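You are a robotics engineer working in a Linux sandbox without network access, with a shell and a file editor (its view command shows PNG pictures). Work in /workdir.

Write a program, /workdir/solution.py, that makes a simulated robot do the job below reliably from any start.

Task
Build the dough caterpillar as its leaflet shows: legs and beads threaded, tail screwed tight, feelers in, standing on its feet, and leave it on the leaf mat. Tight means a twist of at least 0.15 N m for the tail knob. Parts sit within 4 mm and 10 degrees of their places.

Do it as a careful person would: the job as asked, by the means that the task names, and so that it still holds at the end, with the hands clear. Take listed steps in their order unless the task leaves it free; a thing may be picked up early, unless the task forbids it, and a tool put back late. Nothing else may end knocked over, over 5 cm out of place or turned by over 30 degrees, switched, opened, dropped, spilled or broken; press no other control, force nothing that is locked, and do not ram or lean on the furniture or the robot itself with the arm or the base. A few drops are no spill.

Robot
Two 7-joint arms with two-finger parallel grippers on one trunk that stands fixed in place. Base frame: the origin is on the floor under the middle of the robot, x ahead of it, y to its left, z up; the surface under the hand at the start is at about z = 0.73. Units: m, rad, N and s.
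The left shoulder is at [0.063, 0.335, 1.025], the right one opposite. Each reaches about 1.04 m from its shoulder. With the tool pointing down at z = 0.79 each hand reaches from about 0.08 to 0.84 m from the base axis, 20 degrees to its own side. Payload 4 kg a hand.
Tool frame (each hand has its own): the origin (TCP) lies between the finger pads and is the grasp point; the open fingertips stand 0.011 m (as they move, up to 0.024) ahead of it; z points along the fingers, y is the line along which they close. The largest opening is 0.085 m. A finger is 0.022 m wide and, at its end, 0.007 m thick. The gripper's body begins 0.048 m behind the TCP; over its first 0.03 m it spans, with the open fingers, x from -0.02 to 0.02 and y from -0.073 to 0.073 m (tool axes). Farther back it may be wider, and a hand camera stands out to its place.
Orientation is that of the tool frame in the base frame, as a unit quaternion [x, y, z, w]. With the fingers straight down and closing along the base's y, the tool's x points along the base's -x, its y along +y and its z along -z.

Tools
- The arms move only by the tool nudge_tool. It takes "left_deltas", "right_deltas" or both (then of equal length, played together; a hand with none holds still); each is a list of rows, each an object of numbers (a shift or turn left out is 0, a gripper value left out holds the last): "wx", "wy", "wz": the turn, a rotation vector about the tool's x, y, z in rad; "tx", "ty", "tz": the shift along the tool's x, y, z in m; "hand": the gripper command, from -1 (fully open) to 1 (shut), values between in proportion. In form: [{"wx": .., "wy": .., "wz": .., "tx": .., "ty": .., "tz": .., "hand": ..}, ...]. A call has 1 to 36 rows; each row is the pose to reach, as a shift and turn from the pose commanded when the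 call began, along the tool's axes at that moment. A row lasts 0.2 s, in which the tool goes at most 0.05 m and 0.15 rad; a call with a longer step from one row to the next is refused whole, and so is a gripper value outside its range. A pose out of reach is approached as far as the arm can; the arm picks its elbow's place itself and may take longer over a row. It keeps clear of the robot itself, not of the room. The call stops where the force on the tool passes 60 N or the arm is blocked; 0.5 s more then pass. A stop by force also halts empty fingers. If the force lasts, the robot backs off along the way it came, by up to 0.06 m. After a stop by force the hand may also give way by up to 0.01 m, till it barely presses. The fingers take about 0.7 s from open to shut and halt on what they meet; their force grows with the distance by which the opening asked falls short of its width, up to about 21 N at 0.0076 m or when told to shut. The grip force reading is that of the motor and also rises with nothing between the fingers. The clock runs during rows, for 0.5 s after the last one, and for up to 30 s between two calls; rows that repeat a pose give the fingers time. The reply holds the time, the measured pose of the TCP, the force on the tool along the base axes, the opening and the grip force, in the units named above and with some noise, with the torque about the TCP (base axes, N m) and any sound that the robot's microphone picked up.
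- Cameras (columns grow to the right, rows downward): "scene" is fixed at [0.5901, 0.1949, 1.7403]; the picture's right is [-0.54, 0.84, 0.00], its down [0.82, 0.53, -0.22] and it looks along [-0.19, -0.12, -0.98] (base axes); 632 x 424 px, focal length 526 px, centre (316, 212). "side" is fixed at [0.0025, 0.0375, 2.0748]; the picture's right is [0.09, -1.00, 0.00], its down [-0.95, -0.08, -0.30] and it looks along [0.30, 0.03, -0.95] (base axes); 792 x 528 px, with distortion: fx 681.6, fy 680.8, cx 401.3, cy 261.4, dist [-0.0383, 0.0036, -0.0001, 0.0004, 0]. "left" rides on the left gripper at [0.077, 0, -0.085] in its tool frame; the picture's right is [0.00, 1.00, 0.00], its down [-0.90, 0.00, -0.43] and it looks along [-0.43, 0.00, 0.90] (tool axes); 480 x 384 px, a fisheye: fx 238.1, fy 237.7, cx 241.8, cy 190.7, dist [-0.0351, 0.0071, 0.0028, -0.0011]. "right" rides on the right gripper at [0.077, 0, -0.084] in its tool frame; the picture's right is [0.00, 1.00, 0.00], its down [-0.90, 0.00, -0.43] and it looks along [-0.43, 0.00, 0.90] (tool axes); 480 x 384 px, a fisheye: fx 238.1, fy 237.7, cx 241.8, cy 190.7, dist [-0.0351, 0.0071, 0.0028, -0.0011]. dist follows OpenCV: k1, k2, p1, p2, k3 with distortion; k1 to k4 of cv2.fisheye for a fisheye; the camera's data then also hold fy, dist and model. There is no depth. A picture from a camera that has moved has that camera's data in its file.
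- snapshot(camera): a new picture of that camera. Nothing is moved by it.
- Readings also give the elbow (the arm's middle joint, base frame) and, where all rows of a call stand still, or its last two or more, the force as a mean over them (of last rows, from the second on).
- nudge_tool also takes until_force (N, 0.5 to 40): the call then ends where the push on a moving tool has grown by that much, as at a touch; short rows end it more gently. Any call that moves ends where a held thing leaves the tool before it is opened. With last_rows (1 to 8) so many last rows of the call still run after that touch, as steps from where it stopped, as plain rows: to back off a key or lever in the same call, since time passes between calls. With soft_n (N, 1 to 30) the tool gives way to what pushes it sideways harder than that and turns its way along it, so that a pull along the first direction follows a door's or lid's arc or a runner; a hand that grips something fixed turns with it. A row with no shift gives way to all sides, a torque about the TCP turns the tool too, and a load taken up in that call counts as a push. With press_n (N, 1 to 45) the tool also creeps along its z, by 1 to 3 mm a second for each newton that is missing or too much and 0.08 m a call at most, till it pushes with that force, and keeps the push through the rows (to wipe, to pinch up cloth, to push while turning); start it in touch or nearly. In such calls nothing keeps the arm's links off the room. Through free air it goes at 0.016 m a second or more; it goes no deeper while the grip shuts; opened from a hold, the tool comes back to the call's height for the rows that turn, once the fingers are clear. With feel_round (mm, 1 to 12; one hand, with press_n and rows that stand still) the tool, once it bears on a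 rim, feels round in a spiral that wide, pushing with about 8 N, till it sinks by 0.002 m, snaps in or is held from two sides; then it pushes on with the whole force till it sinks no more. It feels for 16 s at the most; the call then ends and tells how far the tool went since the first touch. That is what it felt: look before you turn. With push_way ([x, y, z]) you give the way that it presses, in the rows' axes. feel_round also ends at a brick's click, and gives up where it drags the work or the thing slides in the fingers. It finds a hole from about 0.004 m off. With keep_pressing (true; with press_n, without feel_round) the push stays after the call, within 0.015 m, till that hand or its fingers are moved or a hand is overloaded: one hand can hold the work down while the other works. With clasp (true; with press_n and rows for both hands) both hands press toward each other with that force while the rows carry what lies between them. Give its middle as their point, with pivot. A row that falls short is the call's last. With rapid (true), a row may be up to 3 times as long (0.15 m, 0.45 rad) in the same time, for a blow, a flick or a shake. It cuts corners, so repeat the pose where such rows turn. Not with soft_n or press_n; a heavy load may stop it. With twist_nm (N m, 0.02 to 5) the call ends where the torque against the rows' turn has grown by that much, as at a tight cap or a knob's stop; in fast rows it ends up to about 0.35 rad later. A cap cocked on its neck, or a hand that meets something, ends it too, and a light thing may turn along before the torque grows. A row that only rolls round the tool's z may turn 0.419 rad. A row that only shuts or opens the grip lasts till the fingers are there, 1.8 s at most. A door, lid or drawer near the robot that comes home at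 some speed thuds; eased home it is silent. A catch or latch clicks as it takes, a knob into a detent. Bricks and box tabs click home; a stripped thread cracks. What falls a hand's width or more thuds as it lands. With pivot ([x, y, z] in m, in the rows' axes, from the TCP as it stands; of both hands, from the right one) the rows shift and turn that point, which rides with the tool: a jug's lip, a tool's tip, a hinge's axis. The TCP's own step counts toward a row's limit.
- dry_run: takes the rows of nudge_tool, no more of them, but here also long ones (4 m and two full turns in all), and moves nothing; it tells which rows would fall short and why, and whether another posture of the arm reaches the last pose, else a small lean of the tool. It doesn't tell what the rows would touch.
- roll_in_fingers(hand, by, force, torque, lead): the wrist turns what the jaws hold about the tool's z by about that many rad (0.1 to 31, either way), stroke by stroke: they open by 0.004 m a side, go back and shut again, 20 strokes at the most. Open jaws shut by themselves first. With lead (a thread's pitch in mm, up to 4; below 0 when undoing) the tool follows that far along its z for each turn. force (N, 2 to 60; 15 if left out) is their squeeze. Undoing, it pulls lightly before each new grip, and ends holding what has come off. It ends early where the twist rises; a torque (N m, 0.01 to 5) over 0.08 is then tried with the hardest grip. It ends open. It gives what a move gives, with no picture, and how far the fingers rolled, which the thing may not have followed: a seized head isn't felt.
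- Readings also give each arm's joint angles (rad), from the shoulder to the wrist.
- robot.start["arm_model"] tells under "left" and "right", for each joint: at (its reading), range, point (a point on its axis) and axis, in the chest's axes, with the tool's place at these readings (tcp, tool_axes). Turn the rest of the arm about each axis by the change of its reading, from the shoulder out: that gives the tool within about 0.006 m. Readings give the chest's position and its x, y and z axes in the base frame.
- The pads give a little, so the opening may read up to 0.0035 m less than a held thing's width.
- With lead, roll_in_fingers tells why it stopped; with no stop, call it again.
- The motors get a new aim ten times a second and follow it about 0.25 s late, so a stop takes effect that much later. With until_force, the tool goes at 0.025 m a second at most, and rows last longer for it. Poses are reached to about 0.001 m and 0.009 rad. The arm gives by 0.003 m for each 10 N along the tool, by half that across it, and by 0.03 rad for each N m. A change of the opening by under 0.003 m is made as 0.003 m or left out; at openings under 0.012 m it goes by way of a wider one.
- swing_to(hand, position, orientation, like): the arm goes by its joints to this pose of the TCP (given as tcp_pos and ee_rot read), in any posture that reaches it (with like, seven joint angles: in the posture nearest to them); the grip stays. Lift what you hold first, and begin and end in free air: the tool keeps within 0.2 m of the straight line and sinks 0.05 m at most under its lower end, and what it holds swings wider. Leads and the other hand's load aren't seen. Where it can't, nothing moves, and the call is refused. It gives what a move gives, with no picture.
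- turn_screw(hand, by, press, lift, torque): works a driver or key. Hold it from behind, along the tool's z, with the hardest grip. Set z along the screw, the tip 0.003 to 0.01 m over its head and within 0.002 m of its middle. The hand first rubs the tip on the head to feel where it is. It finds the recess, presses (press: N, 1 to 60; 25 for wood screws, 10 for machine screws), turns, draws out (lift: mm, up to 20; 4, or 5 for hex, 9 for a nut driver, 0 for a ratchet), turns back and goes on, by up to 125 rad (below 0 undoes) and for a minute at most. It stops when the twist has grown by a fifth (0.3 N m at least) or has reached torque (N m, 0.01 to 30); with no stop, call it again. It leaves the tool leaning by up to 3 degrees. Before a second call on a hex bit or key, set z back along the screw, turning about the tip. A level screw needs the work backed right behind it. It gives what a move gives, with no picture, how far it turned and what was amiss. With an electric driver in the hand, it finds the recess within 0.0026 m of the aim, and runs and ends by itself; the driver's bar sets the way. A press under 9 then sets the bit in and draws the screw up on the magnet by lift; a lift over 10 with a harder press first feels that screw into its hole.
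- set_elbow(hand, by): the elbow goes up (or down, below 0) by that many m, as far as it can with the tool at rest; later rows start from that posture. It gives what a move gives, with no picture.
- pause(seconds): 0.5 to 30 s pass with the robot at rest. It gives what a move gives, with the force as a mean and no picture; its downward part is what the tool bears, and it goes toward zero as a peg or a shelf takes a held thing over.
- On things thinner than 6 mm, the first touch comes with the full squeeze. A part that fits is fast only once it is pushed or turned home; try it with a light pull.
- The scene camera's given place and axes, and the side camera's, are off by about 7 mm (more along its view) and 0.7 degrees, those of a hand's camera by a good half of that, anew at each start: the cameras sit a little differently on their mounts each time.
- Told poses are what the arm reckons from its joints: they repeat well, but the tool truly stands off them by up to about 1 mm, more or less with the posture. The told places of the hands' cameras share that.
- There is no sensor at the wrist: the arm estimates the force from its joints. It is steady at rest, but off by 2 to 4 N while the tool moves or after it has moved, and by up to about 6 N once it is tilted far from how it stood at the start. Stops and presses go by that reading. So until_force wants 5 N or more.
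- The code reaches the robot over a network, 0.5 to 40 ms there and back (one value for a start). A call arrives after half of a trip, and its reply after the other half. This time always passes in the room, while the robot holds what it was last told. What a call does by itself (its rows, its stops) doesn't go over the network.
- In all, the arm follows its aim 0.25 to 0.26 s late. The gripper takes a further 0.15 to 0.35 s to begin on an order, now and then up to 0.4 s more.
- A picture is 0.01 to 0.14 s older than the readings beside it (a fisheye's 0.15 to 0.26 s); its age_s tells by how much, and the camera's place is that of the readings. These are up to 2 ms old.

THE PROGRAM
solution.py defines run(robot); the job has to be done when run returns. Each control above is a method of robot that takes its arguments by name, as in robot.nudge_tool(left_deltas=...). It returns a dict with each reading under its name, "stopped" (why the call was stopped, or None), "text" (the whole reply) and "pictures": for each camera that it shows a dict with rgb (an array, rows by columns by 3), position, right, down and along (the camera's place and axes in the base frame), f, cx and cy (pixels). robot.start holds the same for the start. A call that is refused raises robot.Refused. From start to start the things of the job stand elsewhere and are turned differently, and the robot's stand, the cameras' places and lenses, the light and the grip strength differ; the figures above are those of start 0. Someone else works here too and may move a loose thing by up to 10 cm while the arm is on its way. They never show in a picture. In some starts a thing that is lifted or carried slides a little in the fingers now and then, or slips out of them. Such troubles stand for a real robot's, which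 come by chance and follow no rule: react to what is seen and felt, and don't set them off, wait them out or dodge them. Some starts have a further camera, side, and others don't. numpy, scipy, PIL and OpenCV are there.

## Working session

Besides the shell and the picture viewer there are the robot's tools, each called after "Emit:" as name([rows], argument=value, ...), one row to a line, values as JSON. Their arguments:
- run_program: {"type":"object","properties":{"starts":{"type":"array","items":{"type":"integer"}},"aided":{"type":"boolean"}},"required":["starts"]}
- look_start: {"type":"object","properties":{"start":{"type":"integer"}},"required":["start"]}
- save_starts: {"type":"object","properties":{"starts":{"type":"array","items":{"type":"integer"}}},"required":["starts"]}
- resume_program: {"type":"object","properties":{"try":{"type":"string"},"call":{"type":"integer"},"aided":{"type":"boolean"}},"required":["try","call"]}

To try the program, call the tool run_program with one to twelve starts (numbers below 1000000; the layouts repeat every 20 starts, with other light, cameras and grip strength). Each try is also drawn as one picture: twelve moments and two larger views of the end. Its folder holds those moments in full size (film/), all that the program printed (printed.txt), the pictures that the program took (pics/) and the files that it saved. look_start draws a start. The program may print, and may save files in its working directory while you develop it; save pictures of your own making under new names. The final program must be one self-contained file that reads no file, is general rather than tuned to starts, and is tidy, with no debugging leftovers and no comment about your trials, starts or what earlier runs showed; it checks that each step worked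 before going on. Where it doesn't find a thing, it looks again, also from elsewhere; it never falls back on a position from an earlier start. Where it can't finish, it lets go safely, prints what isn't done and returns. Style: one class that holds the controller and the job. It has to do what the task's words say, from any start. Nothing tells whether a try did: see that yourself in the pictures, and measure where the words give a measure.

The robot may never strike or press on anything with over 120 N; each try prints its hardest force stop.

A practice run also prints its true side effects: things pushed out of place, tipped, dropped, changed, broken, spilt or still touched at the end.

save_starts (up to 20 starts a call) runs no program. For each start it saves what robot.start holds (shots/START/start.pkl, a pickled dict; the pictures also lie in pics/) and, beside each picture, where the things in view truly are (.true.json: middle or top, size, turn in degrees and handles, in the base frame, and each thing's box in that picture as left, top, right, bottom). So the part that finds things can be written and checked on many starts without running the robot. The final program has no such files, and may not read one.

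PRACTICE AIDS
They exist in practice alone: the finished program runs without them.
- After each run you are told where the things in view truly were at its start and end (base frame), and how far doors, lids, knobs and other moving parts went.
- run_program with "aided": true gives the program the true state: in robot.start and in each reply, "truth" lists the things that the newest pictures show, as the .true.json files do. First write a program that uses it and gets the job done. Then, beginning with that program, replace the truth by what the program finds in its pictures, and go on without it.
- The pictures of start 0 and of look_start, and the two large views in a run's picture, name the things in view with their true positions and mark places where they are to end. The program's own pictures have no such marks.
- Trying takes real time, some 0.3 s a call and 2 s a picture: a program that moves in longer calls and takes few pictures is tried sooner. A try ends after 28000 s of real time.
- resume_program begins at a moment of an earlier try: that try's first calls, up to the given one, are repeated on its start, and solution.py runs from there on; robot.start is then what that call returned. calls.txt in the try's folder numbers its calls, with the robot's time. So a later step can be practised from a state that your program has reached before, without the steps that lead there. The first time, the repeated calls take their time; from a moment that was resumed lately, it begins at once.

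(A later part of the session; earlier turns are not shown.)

```bash
cd /workdir && wc -l src/* && cat src/f_control.py
```

```text
  118 src/a_geometry.py
  137 src/b_shapes.py
  201 src/c_seeing.py
  164 src/d_finding.py
   93 src/e_arms.py
  477 src/f_control.py
  335 src/g_job.py
    4 src/z_run.py
 1529 total


# ------------------------------------------------------------------ the controller and the job

WIDE = 0.085                           # the fingers' greatest opening
CLEAR = 1.06                           # a height of the tool at which it passes over the rod
FAR = 0.6                              # how far ahead the arms reach at that height
SIDE = 0.49                            # how far to the side the arms may reach
HOVER, LIFT = 0.12, 0.075              # over a grasp: for a look, and for carrying
LEAN = 40 * DEG                        # at this lean the rod passes between the hand's parts
ROD_ROOM = 45 * MM                     # how much of the rod fits under the palm of an upright hand
EASY, AWKWARD, RECKLESS = 3, 7, 15     # costs of a plan
# Where each hand rests and watches the table, and from where else it may look: x, y, heading.
LOOKOUTS = {"left": [(0.47, 0.32, -90), (0.55, 0.25, -180), (0.42, 0.22, 0)],
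            "right": [(0.47, -0.17, 90), (0.55, -0.25, 180), (0.42, -0.10, 0)]}
REST_POSTURE = (0.4, 0.25, 0.5, 1.4, -0.1, 1.5, -1.5)
# Shifts in mm and turns in degrees with which a hole is felt for.
PROBES = [(0, 0, 0), (0, 0, 0), (1.5, 0, 0), (-1.5, 0, 0), (0, 1.5, 3), (0, -1.5, -3),
          (3, 0, -3), (-3, 0, 3)]
# From the middle of the mat: where the head stands, and where a part may be put in between.
WORK_SPOT = (-0.045, 0.06)
SPARE_SPOTS = [(0.055, -0.14), (-0.05, -0.14), (-0.18, 0.04), (-0.16, -0.16)]
PITCH = 1.25 * MM                      # of the tail's thread
THREAD, FREE_RUN = 41.0, 33.0          # how far the knob turns in all, and surely freely
TWIST = 0.21                           # N m, to which it is tightened
ATTEMPTS = 36                          # steps and setbacks after which the job is given up


def other(hand):
    return HANDS[1 - HANDS.index(hand)]


def overhead(pose):
    """The tool with its fingers down, high over a pose or as near to that as it reaches."""
    return aim(np.minimum(origin(at_height(pose, CLEAR)), (FAR, SIDE, CLEAR)), heading_of(pose))


def grip_on(point, reach, lean=0.0):
    """A tool pose that has the point so many mm ahead of the TCP."""
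    return aim(point, 0, lean) @ frame((0, 0, -reach * MM))


def workable(tool):
    """Whether the tool comes from above and closes level."""
    return tool[2, 2] < -0.55 and abs(tool[2, 1]) < 0.25


def errand_to(ends, depth, kind, grips, tolls=(0,)):
    """To take a kind of part by one of the grips, bring it to one of the ends and lower it so far.

    Each end has a toll: the cost of what remains to be done from there.
    """
    ways = PARTS[kind].ways
    return Record(kind=kind, grips=grips, depth=depth, tolls=np.repeat(tolls, len(ways)),
                  ends=np.concatenate([end @ ways for end in ends]))


def errand_aside(places, kind, grips, tolls):
    """To put a part by in one of the places; one that lies may also be taken straight from above."""
    reach = max(12, 25 - PARTS[kind].lying / MM)
    across = [grip_on((0, 0, 0), reach, lean * DEG) for lean in (90, -90)]
    return errand_to([moved(place, LIFT * UP) for place in places], LIFT, kind, grips + across, tolls)


# Tool poses in a part's frame. Legs and beads have leaning grips and straight ones.
LEG_GRIPS = ([aim((-12 * MM, 0, 20.3 * MM), 0, LEAN)],
             [aim((-7.5 * MM, 0, 19.5 * MM), heading) for heading in (0, np.pi)])
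BEAD_GRIPS = [grip_on((0, 0, 0), 12, LEAN)], [grip_on((0, 0, 0), 12)]
KNOB_GRIP = grip_on((0, 0, 0), 13)
HEAD_GRIP = grip_on((0, 0, 2 * MM), 8, 50 * DEG)
FACING = {"left": 15 * DEG, "right": 0.0}      # the heading with which a hand faces the head
STAND_OFF = frame((0, 0, -0.11))               # from the grip on the head to a look at it
RIGHTING_GRIPS = [grip_on((0, 0, -4 * MM), 17.5, lean * DEG) for lean in (45, -45)]
FEELER_GRIPS = [grip_on((0, 0, 0), 13.5), aim((0, 0, 0), 0, 45 * DEG) @ frame((0.0064, 0, -0.0193))]

# Where the work is held: its width there and the openings to which the fingers shut in turn, in
# mm, and the force that is enough. The head and the beads don't bear a hard grip.
HOLDS = {"head": (51, (45, 41.5), 11), "knob": (32, (0,), 0),
         "waist": (33, (37.2, 34, 30.8, 27.6), 4)}


class Builder:
    """Controls both arms and builds the caterpillar."""

    def __init__(self, robot):
        self.robot, self.readings = robot, robot.start
        self.arms = {hand: arm_model(robot.start, hand) for hand in HANDS}
        self.aims = {hand: self.tool(hand) for hand in HANDS}   # the poses last commanded
        self.resting = set()
        self.holder = None             # the hand that holds the head
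        self.mounts = {}               # each hand's camera in the frame of its tool
        self.views = []                # of the last survey
        self.tried = []                # the grasps begun since a part was last delivered
        self.mat = self.leaflet = None
        self.body = None               # the head's pose
        self.squared = False           # whether the head's turn about the rod is known
        self.count = 0                 # the parts on the rod
        self.turned = 0.0              # how far the knob is screwed on
        self.tight = False
        self.feelers = []              # the holes that have theirs

    # -------------------------------------------------------------- moving

    def tool(self, hand):
        turn = Rotation.from_quat(self.readings[f"{hand}_ee_rot"]).as_rotvec()
        return frame(self.readings[f"{hand}_tcp_pos"], turn)

    def joints(self, hand):
        return np.array([self.readings[f"{hand}_joint angles"]])

    def opening(self, hand):
        return self.readings[f"{hand}_gripper_width"]

    def call(self, name, **arguments):
        try:
            self.readings = getattr(self.robot, name)(**arguments)
        except self.robot.Refused as refusal:
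            raise RuntimeError(f"{name} was refused: {refusal}") from refusal

    def play(self, hand, steps, exact=True, **options):
        """Runs rows of shifts and turns; tells whether they ended at a touch that was felt for."""
        rows = [dict(zip(("tx", "ty", "tz", "wx", "wy", "wz"), map(float, step))) for step in steps]
        self.resting.discard(hand)
        self.call("nudge_tool", **{f"{hand}_deltas": rows}, **options)
        wanted, tool = self.aims[hand] @ frame(steps[-1][:3], steps[-1][3:]), self.tool(hand)
        stopped = self.readings["stopped"]
        if not stopped and norm(origin(wanted) - origin(tool)) < 8 * MM:
            self.aims[hand] = between(wanted, tool, 0, 0 if options else 0.3)
            return False
        self.aims[hand] = tool
        if stopped and "as much as was asked" in stopped:
            return True
        if stopped or exact:
            raise RuntimeError(stopped or f"the {hand} hand fell short")
        return False

    def move(self, hand, *goals, speed=0.2, spin=0.7, **options):
        """Takes the tool through the goals in straight lines; tells whether it felt a touch."""
        pose, joints, path = self.aims[hand], self.joints(hand), []
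        for goal in goals:
            foreseen = follow(self.arms[hand], joints, goal[None])
            swing = foreseen.swing[0]
            length, angle = difference(pose @ frame(turn=swing * pose[2, :3]), goal)
            rows = int(max(length / speed, (abs(swing) + angle) / spin) / 0.2) + 1
            path += [between(pose, goal, swing, (row + 1) / rows) for row in range(rows)]
            pose, joints = goal, foreseen.joints
        while path:
            ahead = inv(self.aims[hand]) @ np.array(path[:36])
            steps = np.c_[origin(ahead), turn_of(ahead)]
            count = np.argmax(np.r_[norm(steps[:, 3:], axis=1) > 2.8, True])
            if self.play(hand, steps[:count], **options):
                return True
            path = path[count:]
        return False

    def travel(self, hand, goal):
        self.move(hand, overhead(self.aims[hand]), overhead(goal), goal)

    def ease_in(self, hand, goal):
        """The last stretch to a grasp, on which nothing should be met."""
        if self.move(hand, goal, until_force=10):
            raise RuntimeError(f"the {hand} hand met something on its way to a grasp")

    def grip(self, hand, opening):
        self.call("nudge_tool", **{f"{hand}_deltas": [{"hand": 1 - 2 * opening / WIDE}]})

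    def go_to_lookout(self, hand, number=0):
        x, y, heading = LOOKOUTS[hand][number]
        goal = aim((x, y, CLEAR + 0.05), heading * DEG)
        self.move(hand, overhead(self.aims[hand]), goal, exact=False)
        self.grip(hand, WIDE)
        if number == 0:
            if (abs(self.joints(hand) - REST_POSTURE).max() > 0.7
                    or difference(self.aims[hand], goal)[0] > 0.01):
                quaternion = Rotation.from_matrix(goal[:3, :3]).as_quat()
                self.call("swing_to", hand=hand, position=origin(goal).tolist(),
                          orientation=quaternion.tolist(), like=list(REST_POSTURE))
                self.aims[hand] = goal
            self.resting.add(hand)

    def rest(self):
        """Lets go and takes the hands back, up and away, the higher one first."""
        for hand in sorted(set(HANDS) - self.resting, key=lambda hand: -self.tool(hand)[2, 3]):
            self.grip(hand, min(self.opening(hand) + 0.018, WIDE))
            pose = self.aims[hand]
            back = pose @ frame((0, 0, -np.clip(CLEAR - pose[2, 3], 0, 0.05)))
            self.move(hand, back, placed(back, origin(overhead(back))), speed=0.12, exact=False)
            self.go_to_lookout(hand)
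        self.holder = None

    # -------------------------------------------------------------- looking

    def look(self, hand):
        self.call("pause", seconds=0.5)
        picture = self.robot.snapshot(camera=hand)["pictures"][hand]
        return make_view(picture, self.tool(hand), self.opening(hand), self.mounts.get(hand))

    def calibrate(self, hand):
        """Finds how the hand's camera truly sits."""
        for number in range(len(LOOKOUTS[hand])):
            if number:
                self.go_to_lookout(hand, number)
            mount, score = find_mount(self.look(hand))
            if score > 0.35:
                self.mounts[hand] = mount
                return
        raise RuntimeError(f"the {hand} camera doesn't show its gripper clearly")

    def search(self, name, finder):
        """What a finder makes of the survey, with more views from elsewhere if need be."""
        found = finder(self.views)
        for number, hand in product((1, 2), HANDS):
            if not found:
                self.go_to_lookout(hand, number)
                self.views.append(self.look(hand))
                self.go_to_lookout(hand)
                found = finder(self.views)
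        if not found:
            raise RuntimeError(f"no {name} is to be seen")
        return found

    def survey(self):
        """Looks the table over and notes how far the work has got."""
        self.rest()
        for hand in HANDS:
            if hand not in self.mounts:
                self.calibrate(hand)
                self.rest()
        self.views = [self.look(hand) for hand in HANDS]
        if self.mat is None:
            self.mat = self.search("mat", find_mat)[0]
            self.leaflet = find_leaflet(self.views[:2], self.mat)
        expected = [] if self.body is None else [self.body]
        body = self.search("head", lambda views: find_body(views, self.count, expected))[0]
        if not expected or apart(body, self.body) > 10 * MM:
            self.body, self.squared = body, False
        elif apart(body, self.body) > 3 * MM:
            self.body = placed(self.body, origin(body))
        if self.tight:
            self.body = body
            self.feelers = [hole for hole in range(2) if not stands(body)
                            and has_feeler(self.views[:2], self.feeler_place(hole))]
        elif self.count < len(ORDER):
            part, place = PARTS[ORDER[self.count]], body @ PLACES[self.count]
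            lifts = np.arange(0, ROD_TIP - TOPS[self.count], 6 * MM)
            self.count += any(is_there(self.views[:2], part, moved(place, lift * UP))
                              for lift in lifts)

    def work_shape(self):
        """All that is put together so far, as it stands."""
        return posed(body_shape(self.count), self.body) + [
            each for hole in self.feelers for each in posed(FEELER, self.feeler_place(hole))]

    def loose(self, views):
        shape = self.work_shape()
        return [hiding(view, shape) for view in views]

    def feeler_place(self, hole):
        mouth = self.body @ frame(HOLES[hole], (0, -np.pi / 2, 0))
        return mouth @ upright((STICK - HOLE_DEPTH) * UP, np.pi / 2)

    # -------------------------------------------------------------- taking and carrying

    def surroundings(self, hand):
        """What a hand has to keep clear of, but for the work itself."""
        return (find_obstacles(self.loose(self.views))
                + [self.leaflet, obstacle((0, 1), (SIDE, 2), (0, 2)),
                   obstacle(*LOOKOUTS[other(hand)][0][:2], (CLEAR + 0.04, 2), 0.1)]
                + [obstacle(*origin(self.feeler_place(hole))[:2], (0, LYING + 0.066), 7.5 * MM)
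                   for hole in self.feelers])

    def work_obstacles(self):
        (x, y, z), tail = apply(self.body, np.outer((0, TOPS[-1]), UP))
        if not stands(self.body):
            return [obstacle((x, tail[0]), (y, tail[1]), (0, z + 0.027), 0.03)]
        return [obstacle(x, y, (0, z + TOPS[self.count]), 0.04),
                obstacle(x, y, (0, z + ROD_TIP), 0.015)]

    def plan(self, errand, poses):
        """The easiest way to run an errand with one of the loose parts at those poses.

        A straight grip is liked better than a leaning one, and a new grasp better than one that
        closes along the same line as one that has failed.
        """
        part, ends = PARTS[errand.kind], errand.ends
        takes = [(pose @ same, grip)
                 for pose, same, grip in product(poses, part.symmetries, errand.grips)
                 if workable(pose @ same @ grip) and any(map(workable, ends @ grip))]
        if not takes:
            raise RuntimeError(f"no grip suits the {errand.kind} as it lies")
        parts, grips = (np.array(column) for column in zip(*takes))
        grasps, plans = parts @ grips, []
        costs = 2 * (1 + grips[:, 2, 2]) + sum(
            2 * (apart(grasps, failed) < 0.03) * (grasps[:, :3, 1] @ failed[:3, 1]) ** 4
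            for failed in self.tried)
        for hand in [other(self.holder)] if self.holder else HANDS:
            arm, around = self.arms[hand], self.surroundings(hand)
            everything = around + self.work_obstacles()
            joints, reach = foresee(arm, self.joints(hand).repeat(len(parts), axis=0),
                                    [overhead(grasps), moved(grasps, HOVER * UP), grasps],
                                    part.opening, everything, parts)
            choices = product(np.argsort(costs + reach)[:12], range(len(ends)), (0, 1))
            take, end, high = np.transpose([(take, end, high) for take, end, high in choices
                                            if workable(ends[end] @ grips[take])])
            over = ends[end] @ grips[take]
            lifted = at_height(grasps[take], np.where(high, CLEAR, grasps[take, 2, 3] + LIFT))
            away = (origin(lifted) - origin(over)) * (1, 1, 0)
            beside = moved(over, unit(away) * np.minimum(norm(away, axis=1), 0.13)[:, None])
            route = [lifted, at_height(beside, lifted[:, 2, 3]), beside]
            joints, carry = foresee(arm, joints[take], route, part.gripped, everything, parts[take])
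            joints, lower = foresee(arm, joints, [over, moved(over, -errand.depth * UP)],
                                    part.gripped, around, parts[take])
            leave = 4 * follow(arm, joints, overhead(over)).strain ** 2
            total = ((costs + reach)[take] + carry + np.maximum(lower, leave) + 0.5 * high
                     + errand.tolls[end])
            best = np.argmin(total)
            plans.append(Record(cost=total[best], toll=errand.tolls[end[best]], hand=hand, part=part,
                                pose=parts[take[best]], grip=grips[take[best]], end=ends[end[best]],
                                route=[poses[best] for poses in route]))
        return min(plans, key=lambda plan: plan.cost)

    def fetch(self, errand, poses):
        """Picks up one of the loose parts, in a way that suits the errand. Returns the load."""
        kind, part = errand.kind, PARTS[errand.kind]
        for _ in range(3):
            load = self.plan(errand, poses)
            hand = load.hand
            if load.cost - load.toll > RECKLESS:
                raise RuntimeError(f"there is no safe way to take the {kind}")
            if not self.holder and other(hand) not in self.resting:
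                self.go_to_lookout(other(hand))
            self.tried.append(load.pose @ load.grip)
            self.travel(hand, moved(load.pose @ load.grip, HOVER * UP))
            self.grip(hand, part.opening)
            views = self.loose([self.look(hand)])
            poses = find_parts(views, kind, self.mat)
            if not poses:
                raise RuntimeError(f"the {kind} is no longer where it was")
            for pose in poses:
                same = min(pose @ part.symmetries, key=lambda each: difference(each, load.pose)[1])
                if np.all(difference(same, load.pose) < np.array([15 * MM, 20 * DEG])):
                    load.pose = same
                    return self.pick_up(load, views)
        raise RuntimeError(f"the {kind} isn't found the same twice")

    def pick_up(self, load, views):
        hand, part = load.hand, load.part
        turn = 0.1 if part.round and abs(load.pose[2, 2]) > 0.7 else 8
        load.pose, _ = fit(views, part.shape, load.pose, (2, 2, 0.3, 0.1, 0.1, turn))
        self.move(hand, moved(load.pose @ load.grip, 0.04 * UP))
        self.ease_in(hand, load.pose @ load.grip)
        near = self.loose([self.look(hand)])   # from here a neighbour may hide the part
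        pose, _ = fit(views + near, part.shape, load.pose, (1, 1, 0.2, 0.1, 0.1, turn / 2),
                      (4, 3, 2, 2))
        if fit(near, part.shape, pose, (1, 1, 0.5, 0.1, 0.1, 1), (3, 2))[1] > 0.35:
            load.pose = pose
            self.move(hand, pose @ load.grip, speed=0.02)
        for attempt, squeeze in enumerate(part.squeezes):
            if attempt:
                self.grip(hand, part.opening)
            self.grip(hand, squeeze)
            if self.grip_force(hand) > 0.75 and self.spans(load):
                position = origin(inv(self.tool(hand)) @ load.pose) * (1, 0, 1)
                load.held = placed(inv(load.grip), position)
                return load
        raise RuntimeError(f"the {hand} hand doesn't get hold of its part")

    def grip_force(self, hand):
        """The mean force of the fingers, once they have come to rest."""
        forces = []
        for _ in range(4):
            self.call("pause", seconds=0.5)
            forces.append(self.readings[f"{hand}_finger_force"])
        return np.mean(forces[1:])

    def spans(self, load):
        return 0 < self.opening(load.hand) - load.part.gripped < 8 * MM

    def holds(self, load, view):
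        """Whether the part is in the fingers; a soft one doesn't halt them, and has to be seen."""
        part = load.part
        return self.spans(load) and (
            not part.soft or cover(view, posed(part.shape, view.tool @ load.held), part.colour) > 0.3)

    def look_at_load(self, load, shape=None):
        """Notes how the part sits in the fingers; returns the view of all else."""
        view = self.look(load.hand)
        if not self.holds(load, view):
            raise RuntimeError(f"the {load.hand} hand has lost its part")
        shape, near = shape or load.part.shape, [from_tool(view)]
        tilt = 0.3 if load.part.soft else 6    # the outline of a bead hardly tells one
        steady, score = fit(near, shape, load.held, (0.2, 0.2, 0.2, 0.3, 0.5, 0.3), (3, 2, 2))
        slid, better = clearest(fit(near, shape, load.held @ frame(turn=pitch * load.held[1, :3]),
                                    (1, 0.5, 3, 1, tilt, 1), (14, 8, 5, 3, 2, 2), load.held[:3, :3])
                                for pitch in np.array([0, -4, 4, -8, 8]) / 3 * tilt * DEG)
        load.held = slid if better > score + 0.08 else steady
        return hiding(view, posed(shape, view.tool @ load.held))

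    def look_from_both_sides(self, load):
        """Two views from beside the load's end, the first from the side that the hand is on."""
        over = load.end @ inv(load.held)
        side = np.copysign(0.05, (inv(over) @ self.aims[load.hand])[1, 3])
        views = []
        for shift in (side, -side):
            self.move(load.hand, load.end @ inv(load.held) @ frame((0, shift, 0)), speed=0.1)
            views.append(self.look_at_load(load))
        return views

    def deliver(self, load, placing):
        """Carries the load to its end and places it; where that fails, it is put back."""
        try:
            self.move(load.hand, *load.route, speed=0.15)
            placing(load)
            self.tried = []
        except RuntimeError:
            if self.holds(load, self.look(load.hand)):
                tool = self.aims[load.hand]
                end = load.end @ load.grip
                if apart(tool, end) < 0.08:
                    self.move(load.hand, at_height(tool, end[2, 3]), *load.route[:0:-1], speed=0.1)
                self.move(load.hand, load.route[0], speed=0.1)
                self.set_down(load, load.pose)
            raise

    def set_down(self, load, pose):
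        end = pose @ inv(load.held)
        self.move(load.hand, at_height(end, self.aims[load.hand][2, 3]), moved(end, 0.012 * UP),
                  speed=0.1)
        self.move(load.hand, moved(end, 0.5 * MM * UP), until_force=6)

    def find_loose(self, kind):
        return self.search(f"loose {kind}",
                           lambda views: find_parts(self.loose(views), kind, self.mat))

    def spare_places(self, kind, poses):
        """The poses in which a part can be put by; one that lies may also be laid another way."""
        part = PARTS[kind]
        ways = [] if kind == "feeler" else [frame(part.standing * UP)]
        if not all(map(stands, poses)):
            ways += [on_its_side(part.lying * UP, heading * DEG) for heading in (-90, -135, 180)]
        things = find_obstacles(self.loose(self.views)) + self.work_obstacles()
        places = []
        for x, y in SPARE_SPOTS:
            spot = self.mat @ frame((x, y, 0))
            point = origin(spot)
            if all(norm((np.clip(point, each.low, each.high) - point)[:2]) > each.radius + 0.04
                   for each in things):
                spot = at_height(spot, MAT_TOP if on_mat(self.mat, point[None]) else TABLE)
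                places += [spot @ way for way in ways]
        return places

    def hemmed_in(self, load):
        return (load.cost - load.toll > AWKWARD and stands(self.body)
                and apart(load.pose, self.body) < 0.16)

    def put_by(self, errand, poses):
        """Takes a part to a spare place; where the work is in the way, that is moved first."""
        def stand(load):
            self.look_at_load(load)
            self.set_down(load, moved(load.end, -errand.depth * UP))

        load = self.plan(errand, poses)
        away = np.copysign(0.09, self.body[1, 3] - load.pose[1, 3])
        if self.hemmed_in(load) and self.move_work(moved(self.body, (0, away, 0))):
            self.survey()
        self.deliver(self.fetch(errand, poses), stand)

    def bring(self, errand, grips, placing):
        """Runs an errand, unless the part had better be put by first, with one of those grips."""
        kind, poses = errand.kind, self.find_loose(errand.kind)
        load, places = self.plan(errand, poses), self.spare_places(kind, poses)
        if load.cost > EASY and places:
            tolls = [self.plan(errand, [place]).cost for place in places]
            aside = errand_aside(places, kind, grips, tolls)
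            if self.hemmed_in(load) or self.plan(aside, poses).cost < load.cost:
                return self.put_by(aside, poses)
        self.deliver(self.fetch(errand, poses), placing)
```

```bash
cd /workdir && cat src/g_job.py src/z_run.py
```

```text
    # -------------------------------------------------------------- the standing rod

    def work_spot(self):
        """Where the head stands while the parts go on, the feet away from the robot."""
        return self.mat @ frame((*WORK_SPOT, HEAD_BACK))

    def tail_place(self):
        """The knob's pose on the rod, as far as it is screwed on."""
        return moved(PLACES[-1], (THREAD - self.turned) * PITCH / (2 * np.pi) * UP)

    def find_top(self, views):
        """Corrects the head's place by the tip of its rod, or by the knob on it."""
        if self.count == len(ORDER):
            top, shape = self.tail_place(), KNOB
        else:
            colour = "pale" if ORDER[self.count] == "knob" else "wood"
            top = frame((0, 0, ROD_TIP))
            shape = posed(rod(TOPS[self.count] / MM + 2, colour), inv(top))
        seen, score = fit(views, shape, self.body @ top, (3, 3, 1, 0.3, 0.3, 0.3))
        if score < 0.35:
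            raise RuntimeError("the rod isn't where it was")
        self.body = moved(self.body, (origin(seen) - origin(self.body @ top)) * (1, 1, 0))

    def on_head(self, heading):
        """The tool's pose when it grips the standing head with that heading."""
        return upright(origin(self.body), heading) @ HEAD_GRIP

    def face_head(self, hand, heading):
        """Brings a hand low before the head and corrects the head's place. Returns the view."""
        self.travel(hand, self.on_head(heading) @ STAND_OFF)
        view = self.look(hand)
        self.body, score = fit([view], body_shape(self.count), self.body, (1, 3, 0.5, 0.1, 0.1, 0.1),
                               axes=upright((0, 0, 0), heading)[:3, :3])
        if score < 0.45:
            raise RuntimeError("the head isn't where it was")
        return view

    def find_turn(self, hand):
        """Finds how the head is turned about its rod; holes that don't show face elsewhere."""
        view = self.face_head(hand, FACING[hand])
        guesses = upright(origin(self.body), np.arange(-40, 41, 5) * DEG)
        body, score = clearest(fit([view], HEAD[1:], guess, (0.1, 0.1, 0.7, 0.1, 0.1, 4), (4, 2, 2))
                               for guess in guesses)
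        self.body = upright(origin(self.body), heading_of(body) if score > 0.65 else 65 * DEG)

    def take_head(self, hand, heading):
        """Grips the standing head, with the elbow up and clear of the other arm."""
        self.face_head(hand, heading)
        self.move(hand, self.on_head(heading) @ frame((0, 0, -0.04)), speed=0.1)
        self.ease_in(hand, self.on_head(heading))
        self.call("set_elbow", hand=hand, by=0.07)
        self.close_on(hand, "head")
        return inv(self.body) @ self.on_head(heading)

    def take_knob(self, hand):
        """Grips the knob on the standing rod. Returns the grip."""
        grip = upright((0, 0, 0), -np.pi / 2 * (hand == "left")) @ self.tail_place() @ KNOB_GRIP
        over = moved(grip, 0.06 * UP)
        self.travel(hand, self.body @ over)
        self.grip(hand, PARTS["knob"].opening + 7 * MM)
        self.find_top([self.look(hand)])
        self.move(hand, self.body @ over)
        self.ease_in(hand, self.body @ grip)
        self.close_on(hand, "knob")
        return grip

    def close_on(self, hand, name):
        width, openings, enough = HOLDS[name]
        for opening in openings:
            self.grip(hand, opening * MM)
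            if self.readings[f"{hand}_finger_force"] > enough:
                break
        if not -3.5 < self.opening(hand) / MM - width < 5:
            raise RuntimeError(f"the fingers missed the {name}")

    def shift_work(self, hand, grip, goal, lift=4 * MM):
        """Brings the gripped work to another place on the mat, just clear of it."""
        start, end = self.aims[hand], at_height(goal @ grip, self.aims[hand][2, 3])
        self.move(hand, moved(start, lift * UP), speed=0.02)
        self.move(hand, moved(end, lift * UP), speed=0.04, spin=0.4)
        self.move(hand, end, speed=0.01)
        self.body = goal

    def move_work(self, goal):
        """Takes the standing work by its head to another place, if there is room for a hand."""
        self.rest()
        most = 45 if self.count else 165    # farther round, the feet are in the fingers' way
        headings = heading_of(self.body) + np.arange(-most, most + 1, 15) * DEG
        grasps = self.on_head(headings)
        ends = goal @ inv(self.body) @ grasps
        route = [overhead(grasps @ STAND_OFF), grasps @ STAND_OFF, grasps,
                 ends, ends @ STAND_OFF, overhead(ends @ STAND_OFF)]
        cost, hand, heading = min(
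            (cost, hand, heading) for hand in HANDS for cost, heading in zip(
                foresee(self.arms[hand], self.joints(hand).repeat(len(grasps), axis=0), route,
                        WIDE, self.surroundings(hand))[1], headings))
        if cost < AWKWARD:
            self.squared = False
            self.shift_work(hand, self.take_head(hand, heading), goal)
        return cost < AWKWARD

    def set_head(self):
        """Brings the head to the work spot, or turns it there, until it is seen to stand right."""
        spot = self.work_spot()
        hand = "left" if self.body[1, 3] > 0 else "right"
        self.find_turn(hand)
        distance, angle = difference(self.body, spot)
        if distance < 0.02 and angle < (45 if self.tight else 12) * DEG:
            self.squared = True
        elif self.tight:
            self.rest()
            self.shift_work(hand, self.take_knob(hand), spot)
        elif not self.move_work(spot):
            self.squared = angle < 45 * DEG

    # -------------------------------------------------------------- legs and beads

    def to_rod(self, grips):
        """The errand that brings the next part onto the rod."""
        kind = ORDER[self.count]
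        height = ROD_TIP + PARTS[kind].standing + 10 * MM
        depth = height - PLACES[self.count, 2, 3]
        return errand_to([self.body @ frame(height * UP)], depth, kind, grips)

    def sinks(self, load, level):
        """Lowers the part; tells whether it got to that level, or was halted or slid instead."""
        rest = (self.aims[load.hand] @ load.held)[2, 3] - level
        self.move(load.hand, moved(self.aims[load.hand], -rest * UP), speed=0.012, until_force=6)
        self.look_at_load(load)
        return (self.tool(load.hand) @ load.held)[2, 3] < level + 3 * MM

    def feel_onto_rod(self, load, depths):
        """Finds the rod's tip and lowers the part, by stages, so many mm past it."""
        hand = load.hand
        self.find_top(self.look_from_both_sides(load))
        tip = origin(self.body) + (ROD_TIP + load.part.standing) * UP
        for x, y, turn in PROBES:
            spot = upright(tip + np.array([x, y, 0]) * MM, heading_of(load.end) + turn * DEG)
            self.move(hand, moved(spot @ inv(load.held), 8 * MM * UP), speed=0.05)
            self.look_at_load(load)
            start = spot @ inv(load.held)
            self.move(hand, moved(start, 4 * MM * UP), speed=0.02)
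            if all(self.sinks(load, tip[2] - depth * MM) for depth in depths):
                return
            self.move(hand, at_height(self.aims[hand], start[2, 3] + 8 * MM), speed=0.03)
        raise RuntimeError("the part doesn't go onto the rod")

    def thread(self):
        """Threads the next leg or bead and takes it down to the one before."""
        kind, place = ORDER[self.count], (self.body @ PLACES[self.count])[2, 3]
        leaning, straight = LEG_GRIPS if kind == "leg" else BEAD_GRIPS
        high_up = (PLACES[self.count] @ straight[0])[2, 3] > ROD_TIP - ROD_ROOM

        def lower(load):
            hand = load.hand
            self.feel_onto_rod(load, (6, 27))
            for _ in range(3):
                rest = (self.aims[hand] @ load.held)[2, 3] - place - 1.5 * MM
                if rest > 3 * MM:
                    self.move(hand, moved(self.aims[hand], -rest * UP), until_force=8)

        self.bring(self.to_rod(leaning + straight if high_up else leaning), leaning + straight, lower)

    # -------------------------------------------------------------- the tail

    def hold_head(self, hand):
        self.take_head(hand, FACING[hand])
        self.holder = hand

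    def roll(self, hand, angle, sink=0.0):
        """Turns the tool about its own axis."""
        shares = np.linspace(0, 1, int(abs(angle) / 0.4) + 2)[1:]
        self.play(hand, np.outer(shares, (0, 0, sink, 0, 0, angle)))

    def run_knob_down(self, hand):
        """Screws the gripped knob on in long strokes, for as far as it surely runs freely."""
        while self.turned < FREE_RUN - 0.1:
            angle = np.clip(self.joints(hand)[0, 6] + 2.2, 0, min(4.9, FREE_RUN - self.turned))
            self.roll(hand, angle, angle * PITCH / (2 * np.pi))
            self.turned += angle
            self.grip(hand, 0.042)
            self.roll(hand, self.joints(hand)[0, 6] - 2.3)
            self.close_on(hand, "knob")

    def tighten_knob(self, hand):
        """Rolls the knob on until it has twice in a row held against the twist."""
        centred, held = self.aims[hand], 0
        for _ in range(8):
            self.call("roll_in_fingers", hand=hand, by=10, force=15, torque=TWIST, lead=PITCH / MM)
            text, tool = self.readings["text"], self.tool(hand)
            if "hold nothing" in text:
                raise RuntimeError("the fingers lost the knob")
            held = held + 1 if "rose to the torque" in text else 0
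            self.aims[hand] = tool
            height = max(tool[2, 3], (self.body @ PLACES[-1] @ KNOB_GRIP)[2, 3])
            self.move(hand, aim(origin(at_height(centred, height)), heading_of(tool)), speed=0.02)
            if held == 2:
                self.count, self.turned, self.tight = len(ORDER), THREAD, True
                self.squared = False    # the head may have turned in the hand that holds it
                return
        raise RuntimeError("the knob doesn't get tight")

    def screw_tail(self):
        """The left hand holds the head while the right one screws the knob on."""
        def in_the_way(pose):
            return (inv(self.mat) @ pose)[1, 3] > -0.1

        if not stands(self.body):
            raise RuntimeError("the caterpillar has fallen over with its tail loose")
        if self.count == len(ORDER):
            self.hold_head("left")
            self.take_knob("right")
        else:
            poses = self.find_loose("knob")
            places = self.spare_places("knob", poses)
            if places and (not stands(poses[0]) or in_the_way(poses[0])):
                tolls = [EASY * (in_the_way(place) + (not stands(place))) for place in places]
                grips = [KNOB_GRIP] + RIGHTING_GRIPS
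                return self.put_by(errand_aside(places, "knob", grips, tolls), poses)
            self.hold_head("left")
            self.deliver(self.fetch(self.to_rod([KNOB_GRIP]), poses),
                         lambda load: self.feel_onto_rod(load, (7,)))
        self.run_knob_down("right")
        self.tighten_knob("right")

    def lay_down(self):
        """Tips the caterpillar onto its feet by the knob, and slides it to the middle of the mat."""
        hand = "right"
        self.shift_work(hand, self.take_knob(hand),
                        self.mat @ upright((0, WORK_SPOT[1], HEAD_BACK), -np.pi / 2))
        pinch, path = PLACES[-1, 2, 3] - 4.5 * MM, []
        for tilt in np.linspace(0, np.pi / 2, 31):
            # It rolls over the rim of the head, then on the head itself, then on the first feet.
            cos, sin = np.cos(tilt), np.sin(tilt)
            height = 21 * cos + 17 * sin if tilt < 39 * DEG else max(27, 34 * sin - 21 * cos)
            head = np.array([22 * tilt, 0, height - 21]) * MM
            path.append(self.body @ grip_on(head + (pinch * sin, 0, pinch * cos), 17,
                                            -min(tilt, np.pi / 4)))
        self.move(hand, *path, speed=0.08, spin=0.3)
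        slide = origin(self.final_place()) - origin(self.body @ frame(head))
        self.move(hand, moved(self.aims[hand], slide), speed=0.04)
        self.body = self.final_place()

    def final_place(self, heading=-np.pi / 2):
        """The head's pose when the caterpillar stands on the middle of the mat."""
        middle = on_its_side((LYING - MAT_TOP) * UP, heading)
        return self.mat @ middle @ frame((HEAD_BACK - TOPS[-1]) / 2 * UP)

    def carry_onto_mat(self):
        """Takes the caterpillar by its middle pair of legs and stands it on the mat again."""
        waist = PLACES[3]
        hand = "left" if (self.body @ waist)[1, 3] > 0 else "right"
        grips = waist @ frame(turn=(0, -np.pi / 2, 0)) @ aim(14 * MM * UP, np.array([0, np.pi]))
        grip = min(grips, key=lambda grip: difference(self.body @ grip, self.aims[hand])[1])
        goal = min(map(self.final_place, (-np.pi / 2, np.pi / 2)),
                   key=lambda goal: difference(goal, self.body)[1])
        self.travel(hand, moved(self.body @ grip, 0.08 * UP))
        self.grip(hand, 0.065)
        self.find_holes([self.look(hand)])
        self.move(hand, moved(self.body @ grip, 0.04 * UP))
        self.ease_in(hand, self.body @ grip)
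        self.close_on(hand, "waist")
        self.shift_work(hand, grip, goal, 15 * MM)

    # -------------------------------------------------------------- the feelers

    def find_holes(self, views):
        """Corrects the lying head's place by close views, and its roll by the holes that show."""
        body, score = fit(views, body_shape(self.count), self.body, (3, 3, 0.7, 0.1, 0.1, 1))
        if score < 0.35:
            raise RuntimeError("the caterpillar isn't where it was")
        axes = body[:3, :3]
        body, _ = fit(views, HEAD, body, (0.5, 0.5, 0.5, 0.1, 0.1, 6), axes=axes)
        self.body, _ = fit(views, HEAD[1:], body, (0.3, 0.3, 1, 0.1, 0.1, 3), (4, 3, 2, 2), axes)

    def add_feeler(self):
        """Puts a feeler into a free hole, the nearer one first."""
        hole = min({0, 1} - set(self.feelers), key=lambda hole: self.feeler_place(hole)[0, 3])

        def insert(load):
            hand = load.hand
            spin = frame(turn=turn_of(inv(self.feeler_place(hole)) @ load.end))
            self.find_holes(self.look_from_both_sides(load))
            place, foot = self.feeler_place(hole) @ spin, frame(-STICK * UP)
            down = -place[:3, 2]
            for x, y, _ in PROBES:
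                ready = place @ frame((x * MM, y * MM, HOLE_DEPTH + 5 * MM))
                self.move(hand, ready @ inv(load.held), speed=0.05)
                self.look_at_load(load)
                self.move(hand, ready @ inv(load.held), speed=0.02)
                self.move(hand, moved(self.aims[hand], 12 * MM * down), speed=0.01, until_force=5)
                self.look_at_load(load, feeler(42))
                *aside, rest = origin(inv(place @ foot) @ self.tool(hand) @ load.held @ foot)
                if norm(aside) < 2.5 * MM and rest < HOLE_DEPTH - 4 * MM:
                    self.move(hand, moved(self.aims[hand], rest * down), speed=0.01, until_force=5)
                    return
                self.move(hand, moved(self.aims[hand], -0.014 * down), speed=0.03)
            raise RuntimeError("the feeler doesn't go into its hole")

        errand = errand_to([self.feeler_place(hole) @ frame(2 * HOLE_DEPTH * UP)], 2 * HOLE_DEPTH,
                           "feeler", FEELER_GRIPS)
        self.bring(errand, FEELER_GRIPS, insert)

    # -------------------------------------------------------------- the job

    def steps_left(self):
        """What is still to be done, in order, each with the method that does it."""
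        upright_yet = self.body is None or stands(self.body)
        astray = not upright_yet and not on_mat(
            self.mat, apply(self.body, np.outer((0, TOPS[-1] - 0.01), UP)), 0.035)
        steps = [(upright_yet and not self.squared, "setting up the head", self.set_head),
                 (self.count < len(ORDER) - 1, "threading the legs and beads", self.thread),
                 (not self.tight, "screwing the tail tight", self.screw_tail),
                 (upright_yet, "standing it on its feet", self.lay_down),
                 (astray, "bringing it onto the mat", self.carry_onto_mat),
                 (len(self.feelers) < 2, "putting in the feelers", self.add_feeler)]
        return [(name, step) for due, name, step in steps if due]

    def build(self):
        for _ in range(ATTEMPTS):
            try:
                self.survey()
                if not self.steps_left():
                    print("The caterpillar is built and stands on the mat.")
                    return
                self.steps_left()[0][1]()
            except RuntimeError as setback:
                print(f"Setback: {setback}.")
                self.squared = False
        try:
            self.rest()
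        except RuntimeError as setback:
            print(f"Setback: {setback}.")
        print("Not done:", ", ".join(name for name, _ in self.steps_left()))


def run(robot):
    Builder(robot).build()
```

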